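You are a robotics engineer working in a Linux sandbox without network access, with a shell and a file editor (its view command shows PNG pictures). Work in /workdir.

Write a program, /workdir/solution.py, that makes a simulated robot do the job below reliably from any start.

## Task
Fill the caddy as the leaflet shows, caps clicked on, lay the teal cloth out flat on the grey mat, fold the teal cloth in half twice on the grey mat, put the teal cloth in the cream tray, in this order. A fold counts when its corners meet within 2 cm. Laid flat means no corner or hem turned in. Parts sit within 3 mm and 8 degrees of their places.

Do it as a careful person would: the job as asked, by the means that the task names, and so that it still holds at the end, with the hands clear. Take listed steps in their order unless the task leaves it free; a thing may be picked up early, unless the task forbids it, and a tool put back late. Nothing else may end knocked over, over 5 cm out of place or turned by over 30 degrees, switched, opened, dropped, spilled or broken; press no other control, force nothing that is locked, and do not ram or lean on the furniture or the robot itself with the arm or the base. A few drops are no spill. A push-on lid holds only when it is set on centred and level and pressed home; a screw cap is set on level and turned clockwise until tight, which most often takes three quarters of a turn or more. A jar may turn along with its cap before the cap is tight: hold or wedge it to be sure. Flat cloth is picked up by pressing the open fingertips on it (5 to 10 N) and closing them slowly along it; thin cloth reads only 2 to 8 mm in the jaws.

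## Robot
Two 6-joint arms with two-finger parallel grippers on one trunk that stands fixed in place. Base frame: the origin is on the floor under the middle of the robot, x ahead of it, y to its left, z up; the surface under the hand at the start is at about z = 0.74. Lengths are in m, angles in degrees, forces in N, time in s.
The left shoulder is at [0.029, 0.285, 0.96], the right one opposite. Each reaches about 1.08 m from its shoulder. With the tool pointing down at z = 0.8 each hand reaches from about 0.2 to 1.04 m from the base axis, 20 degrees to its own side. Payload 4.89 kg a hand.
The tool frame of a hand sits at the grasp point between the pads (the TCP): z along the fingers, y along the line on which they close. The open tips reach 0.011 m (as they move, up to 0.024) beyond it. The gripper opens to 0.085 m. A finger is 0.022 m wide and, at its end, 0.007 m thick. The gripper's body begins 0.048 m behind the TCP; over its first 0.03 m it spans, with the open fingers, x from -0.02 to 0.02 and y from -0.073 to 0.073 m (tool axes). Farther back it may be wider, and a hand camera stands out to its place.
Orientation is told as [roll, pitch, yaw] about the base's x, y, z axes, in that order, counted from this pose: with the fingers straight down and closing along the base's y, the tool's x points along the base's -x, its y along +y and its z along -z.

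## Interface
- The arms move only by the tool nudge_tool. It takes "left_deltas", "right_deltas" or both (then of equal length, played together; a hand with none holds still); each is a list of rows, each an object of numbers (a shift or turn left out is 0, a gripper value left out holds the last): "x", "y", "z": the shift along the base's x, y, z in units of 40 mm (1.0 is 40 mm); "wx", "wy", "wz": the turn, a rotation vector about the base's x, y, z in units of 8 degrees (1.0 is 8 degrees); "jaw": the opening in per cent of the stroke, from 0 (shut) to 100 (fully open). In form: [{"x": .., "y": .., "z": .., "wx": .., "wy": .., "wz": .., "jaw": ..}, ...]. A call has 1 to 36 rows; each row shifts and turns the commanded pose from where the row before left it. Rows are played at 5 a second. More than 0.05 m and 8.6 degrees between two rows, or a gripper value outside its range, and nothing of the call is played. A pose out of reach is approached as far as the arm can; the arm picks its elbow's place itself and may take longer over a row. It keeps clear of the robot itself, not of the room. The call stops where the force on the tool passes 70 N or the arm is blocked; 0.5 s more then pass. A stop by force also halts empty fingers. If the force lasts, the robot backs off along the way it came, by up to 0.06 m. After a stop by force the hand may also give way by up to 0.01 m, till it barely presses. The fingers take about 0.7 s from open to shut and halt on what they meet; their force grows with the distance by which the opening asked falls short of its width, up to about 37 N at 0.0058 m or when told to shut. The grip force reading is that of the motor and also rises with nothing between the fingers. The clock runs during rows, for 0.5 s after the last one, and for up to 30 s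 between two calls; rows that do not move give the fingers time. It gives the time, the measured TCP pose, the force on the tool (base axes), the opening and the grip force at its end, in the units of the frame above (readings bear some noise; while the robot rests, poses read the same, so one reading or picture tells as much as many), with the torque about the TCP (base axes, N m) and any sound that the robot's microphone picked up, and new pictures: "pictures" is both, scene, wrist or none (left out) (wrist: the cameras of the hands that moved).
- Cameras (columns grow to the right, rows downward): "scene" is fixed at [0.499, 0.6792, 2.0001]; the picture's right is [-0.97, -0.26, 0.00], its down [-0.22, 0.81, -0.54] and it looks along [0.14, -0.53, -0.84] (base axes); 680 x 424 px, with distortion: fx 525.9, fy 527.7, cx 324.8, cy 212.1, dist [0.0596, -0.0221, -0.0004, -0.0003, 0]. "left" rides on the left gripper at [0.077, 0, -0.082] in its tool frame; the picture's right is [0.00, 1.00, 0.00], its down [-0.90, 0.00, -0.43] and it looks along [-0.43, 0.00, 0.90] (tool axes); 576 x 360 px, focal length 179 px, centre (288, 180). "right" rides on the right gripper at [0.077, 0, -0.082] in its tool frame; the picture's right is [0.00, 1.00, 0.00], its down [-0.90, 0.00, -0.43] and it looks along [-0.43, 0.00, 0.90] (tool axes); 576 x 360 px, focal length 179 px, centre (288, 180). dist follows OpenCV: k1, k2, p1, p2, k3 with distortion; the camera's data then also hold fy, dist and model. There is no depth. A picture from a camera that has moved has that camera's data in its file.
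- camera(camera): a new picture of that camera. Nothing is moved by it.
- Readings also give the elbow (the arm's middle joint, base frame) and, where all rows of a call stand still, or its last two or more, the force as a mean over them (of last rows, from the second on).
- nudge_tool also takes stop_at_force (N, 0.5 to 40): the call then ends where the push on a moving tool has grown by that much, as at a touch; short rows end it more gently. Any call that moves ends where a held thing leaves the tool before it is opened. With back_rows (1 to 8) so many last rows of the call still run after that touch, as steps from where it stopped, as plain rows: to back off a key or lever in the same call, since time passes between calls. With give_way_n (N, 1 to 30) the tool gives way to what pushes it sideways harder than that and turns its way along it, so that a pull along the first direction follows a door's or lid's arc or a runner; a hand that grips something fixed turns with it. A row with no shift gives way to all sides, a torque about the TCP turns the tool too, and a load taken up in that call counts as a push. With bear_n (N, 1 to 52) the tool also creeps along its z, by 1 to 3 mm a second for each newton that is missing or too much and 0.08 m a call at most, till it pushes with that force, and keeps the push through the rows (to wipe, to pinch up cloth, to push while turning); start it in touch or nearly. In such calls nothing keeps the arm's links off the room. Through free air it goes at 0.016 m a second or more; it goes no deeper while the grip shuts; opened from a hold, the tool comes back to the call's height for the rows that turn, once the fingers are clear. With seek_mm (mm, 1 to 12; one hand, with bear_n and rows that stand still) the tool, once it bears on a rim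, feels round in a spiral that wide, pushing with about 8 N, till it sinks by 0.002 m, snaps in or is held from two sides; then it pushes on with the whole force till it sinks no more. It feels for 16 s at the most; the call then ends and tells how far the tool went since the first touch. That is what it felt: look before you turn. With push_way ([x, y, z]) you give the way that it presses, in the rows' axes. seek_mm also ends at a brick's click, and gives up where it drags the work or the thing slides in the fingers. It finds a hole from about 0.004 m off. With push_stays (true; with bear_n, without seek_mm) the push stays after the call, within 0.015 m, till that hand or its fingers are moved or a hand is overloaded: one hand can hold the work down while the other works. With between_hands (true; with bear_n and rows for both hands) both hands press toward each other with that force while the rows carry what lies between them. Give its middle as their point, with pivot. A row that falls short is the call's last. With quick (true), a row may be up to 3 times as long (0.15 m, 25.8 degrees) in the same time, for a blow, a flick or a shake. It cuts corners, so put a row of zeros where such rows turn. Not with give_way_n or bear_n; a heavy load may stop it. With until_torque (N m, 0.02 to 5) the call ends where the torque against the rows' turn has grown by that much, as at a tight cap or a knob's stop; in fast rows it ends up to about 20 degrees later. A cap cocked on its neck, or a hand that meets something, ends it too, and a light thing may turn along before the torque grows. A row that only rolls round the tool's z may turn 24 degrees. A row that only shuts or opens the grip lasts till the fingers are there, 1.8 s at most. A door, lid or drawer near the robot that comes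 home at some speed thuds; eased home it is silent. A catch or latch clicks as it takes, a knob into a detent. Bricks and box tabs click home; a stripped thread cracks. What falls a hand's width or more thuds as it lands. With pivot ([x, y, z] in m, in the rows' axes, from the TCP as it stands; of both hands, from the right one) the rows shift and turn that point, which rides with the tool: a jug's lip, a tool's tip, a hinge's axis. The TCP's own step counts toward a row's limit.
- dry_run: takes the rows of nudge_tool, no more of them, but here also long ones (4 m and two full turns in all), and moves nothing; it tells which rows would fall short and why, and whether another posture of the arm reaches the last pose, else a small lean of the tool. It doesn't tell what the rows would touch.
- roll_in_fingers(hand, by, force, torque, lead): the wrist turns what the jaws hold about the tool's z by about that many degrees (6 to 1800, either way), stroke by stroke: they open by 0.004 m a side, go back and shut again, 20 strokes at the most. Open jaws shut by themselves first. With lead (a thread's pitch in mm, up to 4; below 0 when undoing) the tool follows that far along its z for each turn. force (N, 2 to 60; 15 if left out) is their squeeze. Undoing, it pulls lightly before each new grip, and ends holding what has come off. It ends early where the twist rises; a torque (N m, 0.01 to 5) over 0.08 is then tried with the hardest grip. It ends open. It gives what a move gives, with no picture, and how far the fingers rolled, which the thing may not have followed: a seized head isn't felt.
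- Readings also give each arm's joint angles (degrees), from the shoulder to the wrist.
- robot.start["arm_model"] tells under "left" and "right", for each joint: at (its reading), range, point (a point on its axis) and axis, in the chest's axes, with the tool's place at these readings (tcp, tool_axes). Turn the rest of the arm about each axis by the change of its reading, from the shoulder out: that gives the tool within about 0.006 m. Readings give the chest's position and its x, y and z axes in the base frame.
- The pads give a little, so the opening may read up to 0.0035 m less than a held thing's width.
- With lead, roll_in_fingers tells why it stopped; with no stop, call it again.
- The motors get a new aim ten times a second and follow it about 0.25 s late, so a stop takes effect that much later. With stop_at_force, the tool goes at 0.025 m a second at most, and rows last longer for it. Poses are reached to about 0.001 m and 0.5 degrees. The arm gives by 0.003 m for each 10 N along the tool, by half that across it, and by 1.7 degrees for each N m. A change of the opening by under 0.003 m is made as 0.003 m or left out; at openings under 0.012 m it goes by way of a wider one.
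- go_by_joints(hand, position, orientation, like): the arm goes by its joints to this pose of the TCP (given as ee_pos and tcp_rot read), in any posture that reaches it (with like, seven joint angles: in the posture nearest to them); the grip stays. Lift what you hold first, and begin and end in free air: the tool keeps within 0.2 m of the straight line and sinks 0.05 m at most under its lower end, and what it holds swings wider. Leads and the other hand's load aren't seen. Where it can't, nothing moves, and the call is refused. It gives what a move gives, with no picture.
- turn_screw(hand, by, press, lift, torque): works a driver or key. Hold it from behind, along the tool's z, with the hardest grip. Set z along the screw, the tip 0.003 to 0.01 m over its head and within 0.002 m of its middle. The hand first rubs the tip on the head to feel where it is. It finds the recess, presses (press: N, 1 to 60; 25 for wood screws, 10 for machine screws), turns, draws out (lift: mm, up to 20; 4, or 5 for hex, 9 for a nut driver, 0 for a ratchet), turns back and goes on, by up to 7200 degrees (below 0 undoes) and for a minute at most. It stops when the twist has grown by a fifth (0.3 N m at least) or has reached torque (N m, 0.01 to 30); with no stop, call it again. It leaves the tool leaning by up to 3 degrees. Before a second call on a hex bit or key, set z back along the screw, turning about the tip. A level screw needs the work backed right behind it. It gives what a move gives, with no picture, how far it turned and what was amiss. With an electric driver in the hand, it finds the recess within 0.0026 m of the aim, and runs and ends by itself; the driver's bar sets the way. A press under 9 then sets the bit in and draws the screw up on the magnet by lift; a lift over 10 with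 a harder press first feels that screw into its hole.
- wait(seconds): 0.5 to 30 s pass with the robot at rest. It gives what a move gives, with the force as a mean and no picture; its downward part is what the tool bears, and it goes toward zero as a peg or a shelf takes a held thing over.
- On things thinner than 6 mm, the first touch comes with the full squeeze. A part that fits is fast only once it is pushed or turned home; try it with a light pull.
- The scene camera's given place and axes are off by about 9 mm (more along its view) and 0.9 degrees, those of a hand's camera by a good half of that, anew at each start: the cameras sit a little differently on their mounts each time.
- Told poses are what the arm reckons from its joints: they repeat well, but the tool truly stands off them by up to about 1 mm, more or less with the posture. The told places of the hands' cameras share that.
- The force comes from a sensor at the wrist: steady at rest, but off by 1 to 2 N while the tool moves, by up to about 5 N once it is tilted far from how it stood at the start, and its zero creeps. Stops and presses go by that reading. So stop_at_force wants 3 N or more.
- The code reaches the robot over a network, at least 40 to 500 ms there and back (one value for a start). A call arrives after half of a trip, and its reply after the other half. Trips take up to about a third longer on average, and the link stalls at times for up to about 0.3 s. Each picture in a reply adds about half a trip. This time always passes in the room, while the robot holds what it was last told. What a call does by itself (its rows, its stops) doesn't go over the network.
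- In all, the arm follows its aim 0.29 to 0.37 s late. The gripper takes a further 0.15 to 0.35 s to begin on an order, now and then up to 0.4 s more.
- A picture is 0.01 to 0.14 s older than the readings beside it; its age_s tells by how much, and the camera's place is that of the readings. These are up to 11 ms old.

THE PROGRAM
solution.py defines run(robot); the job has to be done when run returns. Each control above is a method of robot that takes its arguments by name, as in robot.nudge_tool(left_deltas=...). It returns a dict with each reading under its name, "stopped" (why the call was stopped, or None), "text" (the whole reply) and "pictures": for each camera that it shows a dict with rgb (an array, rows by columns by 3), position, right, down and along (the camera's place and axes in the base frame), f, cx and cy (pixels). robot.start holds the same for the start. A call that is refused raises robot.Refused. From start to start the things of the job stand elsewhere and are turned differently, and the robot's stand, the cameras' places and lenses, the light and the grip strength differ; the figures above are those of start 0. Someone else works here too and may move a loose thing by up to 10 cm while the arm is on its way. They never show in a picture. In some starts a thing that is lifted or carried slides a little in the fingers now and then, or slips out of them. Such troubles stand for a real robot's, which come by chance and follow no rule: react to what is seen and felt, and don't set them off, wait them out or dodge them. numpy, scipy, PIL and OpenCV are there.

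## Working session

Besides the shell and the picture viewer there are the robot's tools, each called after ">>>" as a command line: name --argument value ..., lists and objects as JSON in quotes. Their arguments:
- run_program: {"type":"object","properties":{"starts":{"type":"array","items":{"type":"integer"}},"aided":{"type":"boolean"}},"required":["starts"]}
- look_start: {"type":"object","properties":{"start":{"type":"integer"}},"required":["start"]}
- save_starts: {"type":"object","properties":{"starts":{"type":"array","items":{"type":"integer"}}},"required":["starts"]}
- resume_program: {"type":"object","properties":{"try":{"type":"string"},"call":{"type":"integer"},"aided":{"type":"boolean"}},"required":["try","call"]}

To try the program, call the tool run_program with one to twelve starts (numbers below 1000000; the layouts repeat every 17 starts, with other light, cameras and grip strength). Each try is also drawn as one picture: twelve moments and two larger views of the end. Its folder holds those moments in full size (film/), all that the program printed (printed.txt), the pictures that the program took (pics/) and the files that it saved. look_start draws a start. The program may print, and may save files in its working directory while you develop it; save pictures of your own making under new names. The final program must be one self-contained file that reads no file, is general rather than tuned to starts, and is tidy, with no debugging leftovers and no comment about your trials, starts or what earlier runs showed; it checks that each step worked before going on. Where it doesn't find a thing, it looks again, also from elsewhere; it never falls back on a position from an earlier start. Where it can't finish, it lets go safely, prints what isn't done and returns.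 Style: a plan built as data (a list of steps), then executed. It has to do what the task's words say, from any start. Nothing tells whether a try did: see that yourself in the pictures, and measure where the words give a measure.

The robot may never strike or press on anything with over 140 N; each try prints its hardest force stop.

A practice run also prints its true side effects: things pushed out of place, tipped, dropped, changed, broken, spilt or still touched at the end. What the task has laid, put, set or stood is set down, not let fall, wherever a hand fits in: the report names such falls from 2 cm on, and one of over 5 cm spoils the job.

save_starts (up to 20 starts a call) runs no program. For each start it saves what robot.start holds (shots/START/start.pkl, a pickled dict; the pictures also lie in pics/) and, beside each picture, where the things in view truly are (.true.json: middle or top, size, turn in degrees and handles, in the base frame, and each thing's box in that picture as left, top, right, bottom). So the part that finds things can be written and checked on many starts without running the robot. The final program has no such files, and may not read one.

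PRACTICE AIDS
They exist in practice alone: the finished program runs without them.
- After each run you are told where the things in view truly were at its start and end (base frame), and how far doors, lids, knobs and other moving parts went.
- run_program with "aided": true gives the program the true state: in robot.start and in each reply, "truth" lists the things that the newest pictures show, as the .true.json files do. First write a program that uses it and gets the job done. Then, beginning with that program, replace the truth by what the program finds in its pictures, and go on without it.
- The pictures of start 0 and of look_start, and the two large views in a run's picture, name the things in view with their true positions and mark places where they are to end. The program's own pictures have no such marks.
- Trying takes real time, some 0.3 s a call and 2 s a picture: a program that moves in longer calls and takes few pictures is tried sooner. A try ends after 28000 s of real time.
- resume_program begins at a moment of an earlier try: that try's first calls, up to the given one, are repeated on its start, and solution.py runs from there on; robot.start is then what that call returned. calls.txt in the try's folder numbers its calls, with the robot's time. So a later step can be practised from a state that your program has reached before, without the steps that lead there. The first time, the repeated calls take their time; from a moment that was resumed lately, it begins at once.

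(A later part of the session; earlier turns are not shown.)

View /workdir/v/a.png

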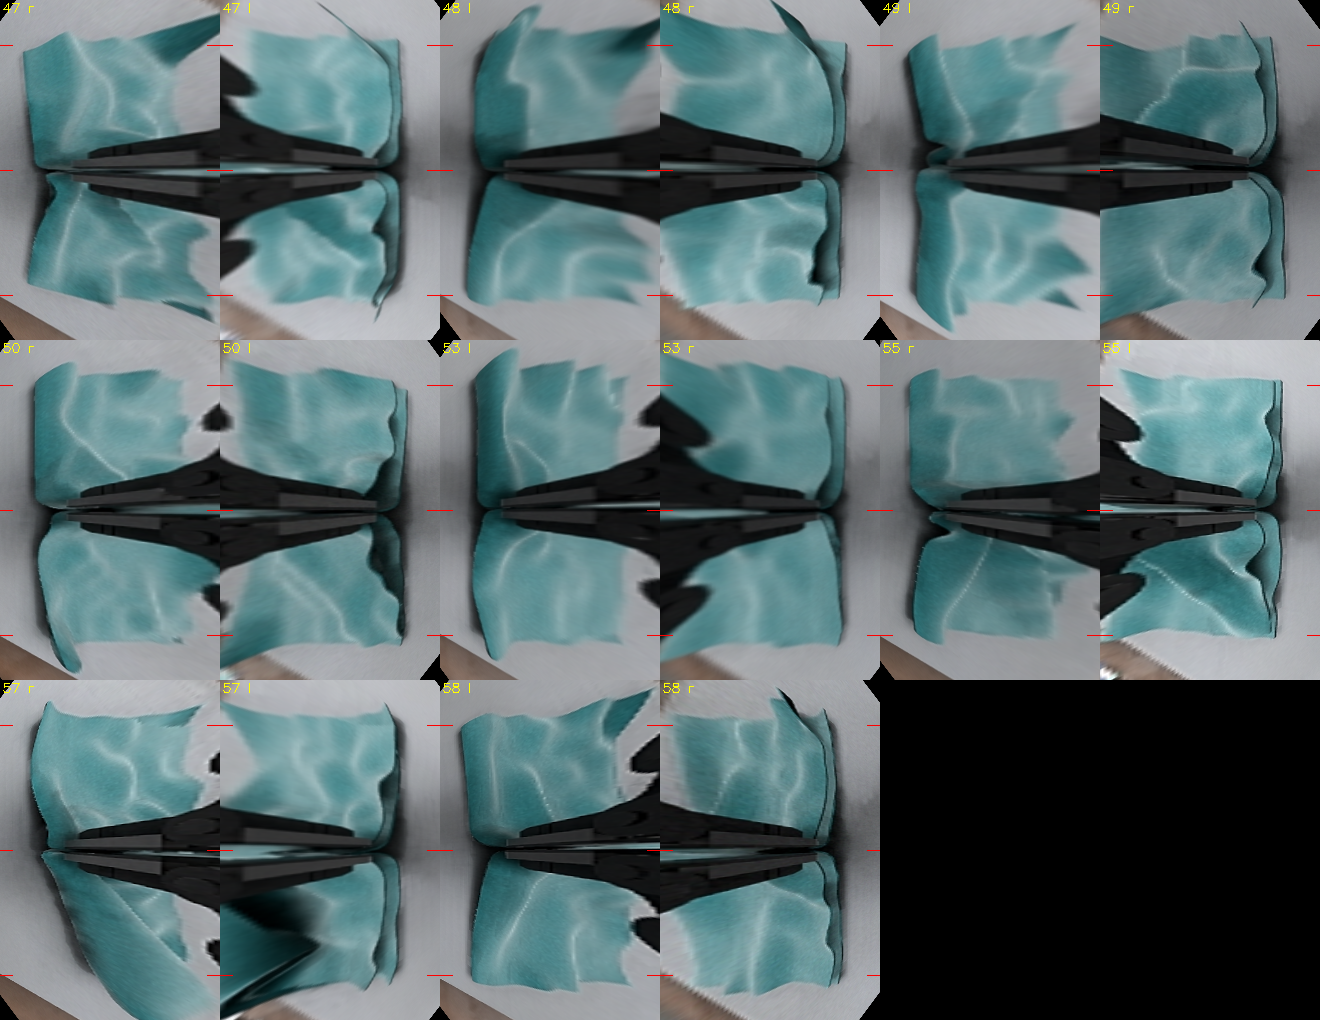

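```bash
cd /workdir && ls && wc -l dev/*.py && cat mk.sh
```

```text
__pycache__
calls.py
cor.py
dev
dev_025
dev_028
dev_036
dev_037
dev_041
dev_042
f.sh
lg.sh
lib.py
logs.py
mk.sh
mont.py
n.sh
pics
r.sh
runs
sheet.py
shots
solution.py
sp.sh
start0
t_br.py
t_c37.py
t_cal.py
t_corner.py
t_dp.py
t_f1.py
t_geo.py
t_moves.py
t_parts.py
t_pin.py
t_prof.py
t_sit.py
t_sit2.py
t_sum.py
t_tray.py
t_zoom.py
truth.py
undef.py
v
   115 dev/a_geom.py
   242 dev/b_view.py
   120 dev/c_rig.py
   223 dev/d_parts.py
    66 dev/devlog.py
    18 dev/e1.py
    23 dev/e2.py
    83 dev/e_room.py
   382 dev/f_caddy.py
   127 dev/g_cloth.py
   164 dev/h_handle.py
   274 dev/i_spread.py
   166 dev/j_fold.py
    77 dev/k_tray.py
    56 dev/lib0.py
    20 dev/x_all.py
    56 dev/x_c1.py
    24 dev/x_c2.py
    28 dev/x_c3.py
    36 dev/x_c4.py
    22 dev/x_c5.py
    15 dev/x_c6.py
    10 dev/x_c7.py
     9 dev/x_caddy.py
    18 dev/x_cal.py
    27 dev/x_f1.py
    16 dev/x_f2.py
    13 dev/x_f3.py
     5 dev/x_f4.py
     5 dev/x_f5.py
     4 dev/x_f6.py
    31 dev/x_i1.py
    29 dev/x_i2.py
    11 dev/x_p1.py
    20 dev/x_s1.py
     9 dev/x_s2.py
    61 dev/x_util.py
  2605 total
#!/bin/bash
# usage: mk.sh main-file...   (development build with logging)
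cd /workdir; cat dev/[a-m]_*.py > lib.py; cat lib.py "$@" dev/devlog.py > solution.py; python3 -m py_compile solution.py
printf 'def note(*a): print(*a)\ndef keep(n,i): cv2.imwrite("/workdir/v/k_"+n+".png",i)\n' >> lib.py
```

```bash
cd /workdir && cat dev/j_fold.py
```

```text
# ---------------------------------------------------------------- folding the cloth

SPLAY = 30
TURN = 60
STRIP_AHEAD = -0.018
BARED = 0.0085
SPRING_BACK = np.array([0.0025, 0.001])
INSIDE = 0.003


def facing(angle, splay=0.0, tilt=0.0):
    """Tool axes for two hands that hold a fold between them: cameras outward, fingers closing across the fold."""
    return {hand: turn(at(heading(angle + 90), 0) * -tilt) @ down(angle - 90 * SIDE[hand],
                                                                  -SIDE[hand] * splay * heading(angle + 90))
            for hand in HANDS}


def fold_along(place, spots, gap, splay, angle, end, drag):
    """Lifts the cloth by the line between two spots, so that it hangs doubled, and lays it down facing this way
    with that line at the given end. The half that was nearer to the robot comes to lie underneath."""
    middle, width = sum(spots.values()) / 2, dist(*spots.values())
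    first, way = bearing(spots["left"] - spots["right"]) - 90, heading(angle)
    place.fly(LOW_TRAVEL_Z, **abreast(place, middle, first, 0.26, 0.11, facing(first, splay)))
    pinch_both(place, {hand: (spots[hand], axes) for hand, axes in facing(first, splay).items()}, gap)
    handpics(place, 'pin')  #DEV
    start = end + (0.14 + drag) * way
    carry(place, abreast(place, middle, first, width, 0.165, facing(first, splay)),
          *(abreast(place, middle + share * (start - middle), first + share * (angle - first), width, 0.16,
                    facing(first + share * (angle - first), splay)) for share in (0.5, 1.0)), step=0.02, still=1)
    place.rig.look('scene'); errors(angle)  #DEV
    low = 0.008 + splay / 6000
    way_down = ((0.14 + drag, 0.14, 0), (0.125, 0.105, 0), (0.035, 0.03, 20 - splay / 2), (0.02, low, 30 - splay / 2),
                (0.0, low, 30 - splay / 2))
    stations = [abreast(place, end + ahead * way, angle, width, height, facing(angle, splay, tilt))
                for ahead, height, tilt in way_down]
    sweep(place, stations[:3], step=0.015)
    sweep(place, stations[3:], step=0.008, still=1)
    release(place, *HANDS, gap=0.026)


def bared_widths(views, outline, first, last, out):
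    """How wide the lower layer shows along the edge that lies this way from a line inside the outline.

    The upper layer's hem is traced as a smooth line by the shade that it casts here and there."""
    steps = np.arange(0.0, 0.025, 0.0005)
    edges = np.array([outline.edge(xy, out) for xy in np.linspace(first, last, int(dist(first, last) / 0.002))])
    edges = ndimage.gaussian_filter1d(edges, 1.5, axis=0, mode="nearest")
    contrast, weights = 0.0, 1e-9
    for view in views:
        inner, outer = (view.project(lifted(edges[:, None] - (steps[:, None] + s) * out, CLOTH_Z)) for s in (0.001, -0.001))
        weight = view.sees(inner) / np.linalg.norm(lifted(edges, CLOTH_Z) - view.origin, axis=1)[:, None] ** 4
        contrast = contrast + weight * np.log((view.sample(inner)[..., 1] + 1) / (view.sample(outer)[..., 1] + 1))
        weights = weights + weight
    contrast = ndimage.uniform_filter1d(contrast / weights, 3, axis=0)
    score = np.clip(contrast - np.where(steps < 0.0035, 0.06, 0.035), 0, 0.2) - 0.3 * steps + 0.008 * (steps == 0)
    bend = 0.03 * ((steps[:, None] - steps) / 0.0005) ** 2
    totals = [score[0]]
    for row in score[1:]:
        totals.append(row + (totals[-1] - bend).max(1))
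    line = [np.argmax(totals[-1])]
    for total in totals[-2::-1]:
        line.append(np.argmax(total - bend[line[-1]]))
    return steps[line[::-1]]


class Strip:
    """The cloth folded once, its open edge ahead, and how far its lower layer shows there and at the two ends."""

    def __init__(self, place, centre, angle):
        rig, out = place.rig, heading(angle)
        poses = abreast(place, centre + 0.05 * out, angle, 0.23, 0.085, facing(angle))
        place.fly(0.84, 2, **{hand: pose._replace(gap=STROKE) for hand, pose in poses.items()})
        views = [rig.look(hand) for hand in HANDS]
        outline = see_cloth(views, around(centre))
        if outline is None or outline.depth(centre)[0] < 0.03:
            raise Lost("the cloth isn't where it was laid")
        self.quad = quad = Quad(outline, angle)
        if not -0.005 < quad.length - CLOTH_SIDE / 2 < 0.02 or abs(quad.width - CLOTH_SIDE) > 0.03:
            raise Lost("the first fold is askew")
        out, left = heading(quad.yaw), heading(quad.yaw + 90)

        stretches = np.array_split(bared_widths(views, outline, quad.point(0.3, 0.9), quad.point(0.3, -0.9), out), 5)
        self.bared, self.bared_middle = dict(left=stretches[0].mean(), right=stretches[-1].mean()), stretches[2].mean()
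        self.ends = {hand: bared_widths(views, outline, quad.point(0.8, 0.6 * SIDE[hand]), quad.point(0.0, 0.6 * SIDE[hand]),
                                        SIDE[hand] * left)[:8].mean() for hand in HANDS}
        reach = np.mean([(outline.edge(quad.point(0, v), out) - quad.point(1, 0)) @ out for v in np.linspace(-0.15, 0.15, 7)])
        self.hem = quad.point(1, 0) + reach * out
        note('strip', quad.sides, round(quad.yaw, 1), 'bared', np.array([self.bared['left'], self.bared_middle, self.bared['right']]) * 1000, 'ends', np.array([*self.ends.values()]) * 1000)  #DEV
        show('bare', outline, [self.hem], place.spot(-.02, 0), 0.2); errors(quad.yaw)  #DEV

    def slides(self):
        """How each hand is to slide the upper layer, ahead and left, for the corners to meet."""
        ahead = {hand: (width if width > 0.0015 else -0.002) - 0.004 for hand, width in self.bared.items()}
        left = (self.ends["left"] - self.ends["right"]) / (1 + (min(self.ends.values()) > 0.002))
        return {hand: np.array([ahead[hand], left]) for hand in HANDS}


def slide_layer(place, angle, spots, slides):
    """Presses on the upper layer and slides it, ahead and left, by a little more than it springs back."""
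    rig = place.rig
    press_on(place, {hand: (xy, facing(angle)[hand]) for hand, xy in spots.items()}, 0.06, 7)
    rig.move(0.003, 2, dict(bear_n=7, push_way=DOWNWARD),
             **{hand: Pose(rig.position(hand) + at(frame(angle) @ (slide + np.clip(slide, -SPRING_BACK, SPRING_BACK)), 0))
                for hand, slide in slides.items()})
    rise(place, spots, 0.03)


def fold_turn(place):
    """How the first fold is turned, so that the hand that is nearer to the mat has the farther way."""
    return place.mat.yaw + (TURN if place.mat.centre[1] < 0.03 else -TURN)


def opener(place):
    """The hand on whose side the open edge lies after the first fold."""
    return "left" if fold_turn(place) > place.mat.yaw else "right"


def fold_once(place):
    flat = Quad(overview(place), place.mat.yaw)
    spots = {hand: flat.point(0.03, SIDE[hand] * (1 - 0.04 / flat.width)) for hand in HANDS}
    angle = fold_turn(place)
    fold_along(place, spots, 0.04, 0, angle, place.spot(STRIP_AHEAD, 0.0) - 0.075 * heading(angle), 0.05)


def line_up_layers(place):
    """Slides the upper layer square on the lower one. A seam of that stays bare, since a pinch takes only the layers
    that the finger tips lie on."""
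    strip, squared = Strip(place, place.spot(STRIP_AHEAD, 0.0), fold_turn(place)), 0
    for _ in range(7):
        slides, quad = strip.slides(), strip.quad
        if squared < 3 and np.abs([*slides.values()]).max() > 0.004:
            note('slides', slides)  #DEV
            spots = {hand: quad.point(0.2, 0) + SIDE[hand] * 0.112 * heading(quad.yaw + 90) for hand in HANDS}
            slide_layer(place, quad.yaw, spots, slides)
            squared += 1
        elif not BARED - 0.0015 < strip.bared_middle < BARED + 0.003:
            hand, squared = OTHER[opener(place)], 3
            place.fly(LOW_TRAVEL_Z, **{opener(place): aside(place, opener(place))})
            slide_layer(place, quad.yaw, {hand: quad.point(0.2, 0)}, {hand: np.array([strip.bared_middle - BARED, 0.0])})
            place.fly(LOW_TRAVEL_Z, **{hand: abreast(place, quad.centre, quad.yaw, 0.26, 0.1, facing(quad.yaw))[hand]})
        else:
            return strip
        strip = Strip(place, quad.centre, quad.yaw)
    raise Lost("the layers don't slide on each other")


def fold_again(place):
    strip = line_up_layers(place)
    out = heading(strip.quad.yaw)
    spots = {opener(place): strip.hem - (INSIDE + 0.011 * np.cos(np.radians(SPLAY))) * out,
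             OTHER[opener(place)]: strip.quad.point(-1, 0) + 0.018 * out}
    fold_along(place, {hand: spots[hand] for hand in HANDS}, 0.046, SPLAY, place.mat.yaw, place.spot(-0.11, 0.0), 0.06)
    folded_twice(place)


def folded_twice(place):
    """The outline and the edges of the cloth, if it lies there as a square of half its side."""
    outline = overview(place)
    quad = Quad(outline, place.mat.yaw)
    note('quad', quad.sides, round(quad.ragged, 4), quad.lacks, round(quad.skew, 1), round(quad.yaw), quad.centre - place.mat.centre)  #DEV
    show('fold2', outline, quad.corners, place.spot(-.02, 0), 0.12); errors(place.mat.yaw)  #DEV
    if np.abs(quad.sides - CLOTH_SIDE / 2).max() > 0.025:
        raise Lost("the second fold is askew")
    return outline, quad
```

```bash
cd /workdir && cat dev/k_tray.py dev/h_handle.py
```

```text
# ---------------------------------------------------------------- putting the cloth in the tray

TRAY_SIDE, TRAY_RIM_Z = 0.21, TABLE_Z + 0.022
TOW_LENGTH = 0.09
BEARER = "left"


def see_tray(views, grid):
    image = overhead(views, grid, "cream", (TABLE_Z + TRAY_RIM_Z) / 2)
    centre, yaw, contrast = square_search(grid, image, TRAY_SIDE, 0.015)
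    see_tray.contrast = contrast  #DEV
    return Square(centre, yaw) if contrast > 0.4 else None


def find_tray(place):
    views = []
    for ahead, left, z in ((0.06, 0.3, 0.98), (0.02, 0.45, 1.0), (-0.1, 0.36, 1.05), (0.0, 0.1, 1.05)):
        views.append(place.look_from(BEARER, place.hover(BEARER, place.spot(ahead, left), z)))
        tray = see_tray(views, place.grid(0.003))
        if tray and len(views) > 1:
            note('tray', tray, see_tray.contrast, SPY.truth.get('cream tray'))  #DEV
            return tray
    raise Failed("the cream tray is not to be seen")


def towing(start, facing_out, stops):
    """Points along a smooth way through the stops, and how a cloth that is drawn along it by its edge faces at each."""
    line = np.vstack([start] + [np.linspace(a, b, int(dist(a, b) / 0.002) + 2)[1:] for a, b in zip([start] + stops, stops)])
    line = ndimage.gaussian_filter1d(line, 10, axis=0, mode="nearest")
    tail, angles = start - TOW_LENGTH * heading(facing_out), [facing_out]
    for xy in line:
        angles.append(angles[-1] + wrap(bearing(xy - tail) - angles[-1]))
        tail = xy - TOW_LENGTH * heading(angles[-1])
    return list(zip(line, angles[1:]))[::-5][::-1]


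def put_in_tray(place):
    """Takes the folded cloth by its last fold and draws it over the tray's rim, so that it never hangs open."""
    rig, tray = place.rig, find_tray(place)

    def inside(left):
        return tray.centre + frame(tray.yaw) @ [-0.005, left]

    axes = rig.leaning(BEARER, [at(inside(left) - [0.012, 0], MAT_Z + 0.08) for left in (-0.2, 0.05)], down(tray.yaw), True)

    def tool(angle):
        return turn(at(heading(angle + 90), 0) * 2) @ turn((angle - 90 - tray.yaw) * UP) @ axes

    for more in (0.0, 0.004, 0.008):
        outline, quad = folded_twice(place)
        out = -heading(quad.yaw)
        place.fly(**{OTHER[BEARER]: aside(place, OTHER[BEARER])})
        if scoop(place, {BEARER: (outline.edge(quad.centre, out), out)}, {BEARER: tool(quad.yaw + 180)}, 0.036 + more):
            break
    else:
        raise Lost("the folded cloth can't be taken")
    handpics(place, 'pin'); errors(quad.yaw)  #DEV
    stops = [place.spot(-0.12, 0.06), place.spot(-0.06, 0.13), place.spot(0.04, 0.13), inside(-0.2), inside(0.055)]
    stations = []
    for xy, angle in towing(tips_of(rig, BEARER)[:2], quad.yaw + 180, stops):
        left = (xy - tray.centre) @ heading(tray.yaw + 90)
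        height = np.interp(left, [-0.2, -0.14, -0.06, 0.05], [0.035, 0.06, 0.05, 0.014])
        stations.append({BEARER: tips_over(place, BEARER, xy, height, tool(angle))})
    for first in range(0, len(stations), 10):
        sweep(place, stations[first:first + 10], still=1)
    release(place, BEARER, gap=0.04)

    outline = look_at_cloth(place, BEARER, tray.centre - [0.06, 0], 0.97)
    quad = Quad(outline, tray.yaw)
    note('intray', quad.sides, round(quad.ragged, 4), np.abs((outline.points - tray.centre) @ frame(tray.yaw)).max(0))  #DEV
    show('tray', outline); errors(tray.yaw - 90); scenepic(place, 'end', xy=tray.centre)  #DEV
    if np.abs((outline.points - tray.centre) @ frame(tray.yaw)).max() > TRAY_SIDE / 2 + 0.01:
        raise Lost("the cloth doesn't lie within the tray")
    if np.abs(quad.sides - CLOTH_SIDE / 2).max() > 0.03:
        raise Lost("the cloth has come unfolded")


# ---------------------------------------------------------------- handling the cloth

PINCH_FORCE = 8
EMPTY_GAP = 0.0001
LOW_TRAVEL_Z = 0.86


class Lost(Exception):
    """The cloth isn't in the fingers, or doesn't lie as it should."""


def closing_along(way, about=0.0):
    """The yaw nearest to the given one at which the fingers close along this direction."""
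    return about + wrap(bearing(way) - 90 - about, 180)


def tips_over(place, hand, xy, height, axes, gap=0.0):
    """The pose with the lowest edge of the finger tips so high over this point of the mat."""
    def tcp(tool):
        return at(xy, MAT_Z + height) - tip_reach(gap) * tool[:, 2] + 0.011 * abs(tool[2, 0]) * UP

    leant = axes
    for _ in range(2):
        leant = place.rig.leaning(hand, [tcp(leant), tcp(leant) + 0.03 * UP], axes, level=height < 0.05)
    return Pose(tcp(leant), leant)


def tips_of(rig, hand):
    """Where the finger tips are; their height counts from the mat."""
    return rig.position(hand) + tip_reach(rig.gap(hand)) * rig.axes(hand)[:, 2] - MAT_Z * UP


def clear_of_caddy(place, xy, yaw):
    """Whether a hand that is turned so can pinch there without touching what stands in the caddy."""
    return all(clearance(xy, yaw, behind, size, spot, radius) > 0.006 for underside, behind, size in hand_boxes(0.0, 0.03, 0)
               for spot, radius, top in obstacles(place, None) if top > underside)


def rise(place, hands, height, step=0.02, still=0):
    rig = place.rig
    rig.shift(step, still, **{hand: Pose(rig.position(hand) + height * UP) for hand in hands})


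def press_on(place, grips, gap, force, clear=0.006, **options):
    """Sets the open finger tips of one or both hands on the cloth. A grip is a point and the tool's axes."""
    rig = place.rig
    low = {hand: tips_over(place, hand, xy, clear, axes, gap) for hand, (xy, axes) in grips.items()}
    place.fly(LOW_TRAVEL_Z, **{hand: Pose(pose.position + 0.03 * UP, pose.axes, gap) for hand, pose in low.items()})
    if any(dist(rig.position(hand), pose.position) > 0.04 for hand, pose in low.items()):
        raise Lost("the hand doesn't get to the cloth")
    rig.shift(0.015, 1, **low)
    rig.play({hand: [{}] * 5 for hand in grips}, bear_n=force, push_way=DOWNWARD, **options)


def narrowing(gap):
    """Openings by which to close slowly, as far as the jaws follow short steps."""
    return np.linspace(gap, 0.013, 2 + int(max(gap - 0.02, 0) / 0.006))[1:]


def lift_grip(place, hands):
    """Shuts the fingers and lifts them off the mat. Gives the hands that hold cloth."""
    rig = place.rig
    rig.set_gap(**{hand: 0.0 for hand in hands})
    rig.shift(0.008, 2, **{hand: Pose(rig.position(hand) + 0.016 * UP, gap=0.0) for hand in hands})
    note('gaps', {h: (rig.gap(h), rig.reply[h + '_grasp_force']) for h in hands})  #DEV
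    return [hand for hand in hands if rig.gap(hand) > EMPTY_GAP]


def pinch(place, grips, gap, clear=0.006, force=PINCH_FORCE):
    """Gathers the cloth under the finger tips and lifts it a little. Gives the hands that hold it."""
    rig = place.rig
    press_on(place, grips, gap, force, clear)
    for _ in range(4):
        rows = [{"jaw": float(100 * g / STROKE)} for g in narrowing(max(0.013, *map(rig.gap, grips)))]
        if rig.play({hand: rows for hand in grips}, bear_n=force, push_way=DOWNWARD):
            break
    return lift_grip(place, grips)


def scoop(place, edges, axes, travel, force=PINCH_FORCE):
    """Takes all layers at edges of the cloth, each a point and the way out: the outer finger slides in along the mat
    and pushes them up against the inner one, which stays where it is. Gives the hands that hold cloth."""
    rig, gap = place.rig, travel + 0.004

    def pose(hand, opening):
        (xy, out), tool = edges[hand], axes[hand]
        closing = tool[:, 1] * np.sign(tool[:2, 1] @ out)
        pad = at(xy + (opening - travel) * out, MAT_Z + 0.007 * abs(tool[2, 1]) + 0.011 * abs(tool[2, 0]))
        return Pose(pad - closing * opening / 2 - tip_reach(opening) * tool[:, 2], tool, opening)

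    def raised(hand, opening, height):
        return pose(hand, opening)._replace(position=pose(hand, opening).position + height * UP)

    place.fly(LOW_TRAVEL_Z, **{hand: raised(hand, gap, 0.035) for hand in edges})
    rig.shift(0.015, 2, **{hand: raised(hand, gap, 0.006) for hand in edges})
    if any(dist(rig.position(hand), raised(hand, gap, 0.006).position) > 0.006 for hand in edges):
        raise Lost("the hand doesn't get to the cloth")
    rig.play({hand: [{}] * 5 for hand in edges}, bear_n=force, push_way=DOWNWARD)
    heights = {hand: rig.position(hand)[2] - pose(hand, gap).position[2] for hand in edges}
    note('press', heights)  #DEV
    rig.move(options=dict(bear_n=force, push_way=DOWNWARD),
             **{hand: [raised(hand, opening, heights[hand]) for opening in narrowing(gap)] for hand in edges})
    return lift_grip(place, edges)


def carry(place, *stations, step=ROW_SHIFT, still=0):
    """Takes hands that hold the cloth through stations, each a pose per hand, and makes sure that they still do."""
    rig = place.rig
    for poses in stations:
        rig.shift(step, still, **poses)
        if any(rig.gap(hand) < EMPTY_GAP for hand in poses):
            raise Lost("the cloth slipped from the fingers")
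        if any(dist(rig.position(hand), pose.position) > 0.02 for hand, pose in poses.items()):
            raise Lost("the hand is held up")


def sweep(place, stations, step=ROW_SHIFT, still=0):
    """Like carry, but without a halt at the stations."""
    rig = place.rig
    if not rig.move(step, still, **{hand: [poses[hand] for poses in stations] for hand in stations[0]}):
        carry(place, stations[-1], step=step, still=still)
    if any(rig.gap(hand) < EMPTY_GAP for hand in stations[0]):
        raise Lost("the cloth slipped from the fingers")


def release(place, *hands, gap=0.035):
    rig = place.rig
    rig.set_gap(**{hand: gap for hand in hands})
    rig.shift(0.02, **{hand: Pose(rig.position(hand) - 0.05 * rig.axes(hand)[:, 2]) for hand in hands})


def abreast(place, middle, angle, width, height, axes):
    """Both hands side by side, facing this way, with their finger tips so far apart."""
    return {hand: tips_over(place, hand, middle + SIDE[hand] * width / 2 * heading(angle + 90), height, axes[hand])
            for hand in HANDS}


def aside(place, hand):
    return place.hover(hand, place.spot(-0.12, 0.33 * SIDE[hand]), 0.95)


def look_at_cloth(place, hand, xy, z=0.93):
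    outline = see_cloth([place.look_from(hand, place.hover(hand, xy + [0.04, 0.0], z), z)], around(xy))
    if outline is None:
        raise Lost("the cloth isn't where it was laid")
    return outline


def overview(place):
    """The cloth's outline, seen by both hands from over the mat, or else from over the rest of the table."""
    rig, views = place.rig, []
    for ahead, out, z in ((-0.06, 0.11, 1.0), (0.04, 0.3, 1.05), (-0.12, 0.42, 1.05)):
        place.fly(still=2, **{hand: place.hover(hand, place.spot(ahead, out * SIDE[hand]), z) for hand in HANDS})
        views += [rig.look(hand) for hand in HANDS]
        outline = see_cloth(views, place.grid(0.003))
        if outline:
            return see_cloth(views, around(outline.centre))
    raise Failed("the teal cloth is not to be seen on the table")


def on_mat(place, points, margin=0.0):
    return bool(np.all(np.abs((points - place.mat.centre) @ frame(place.mat.yaw)) < MAT_SIDE / 2 + margin))
```

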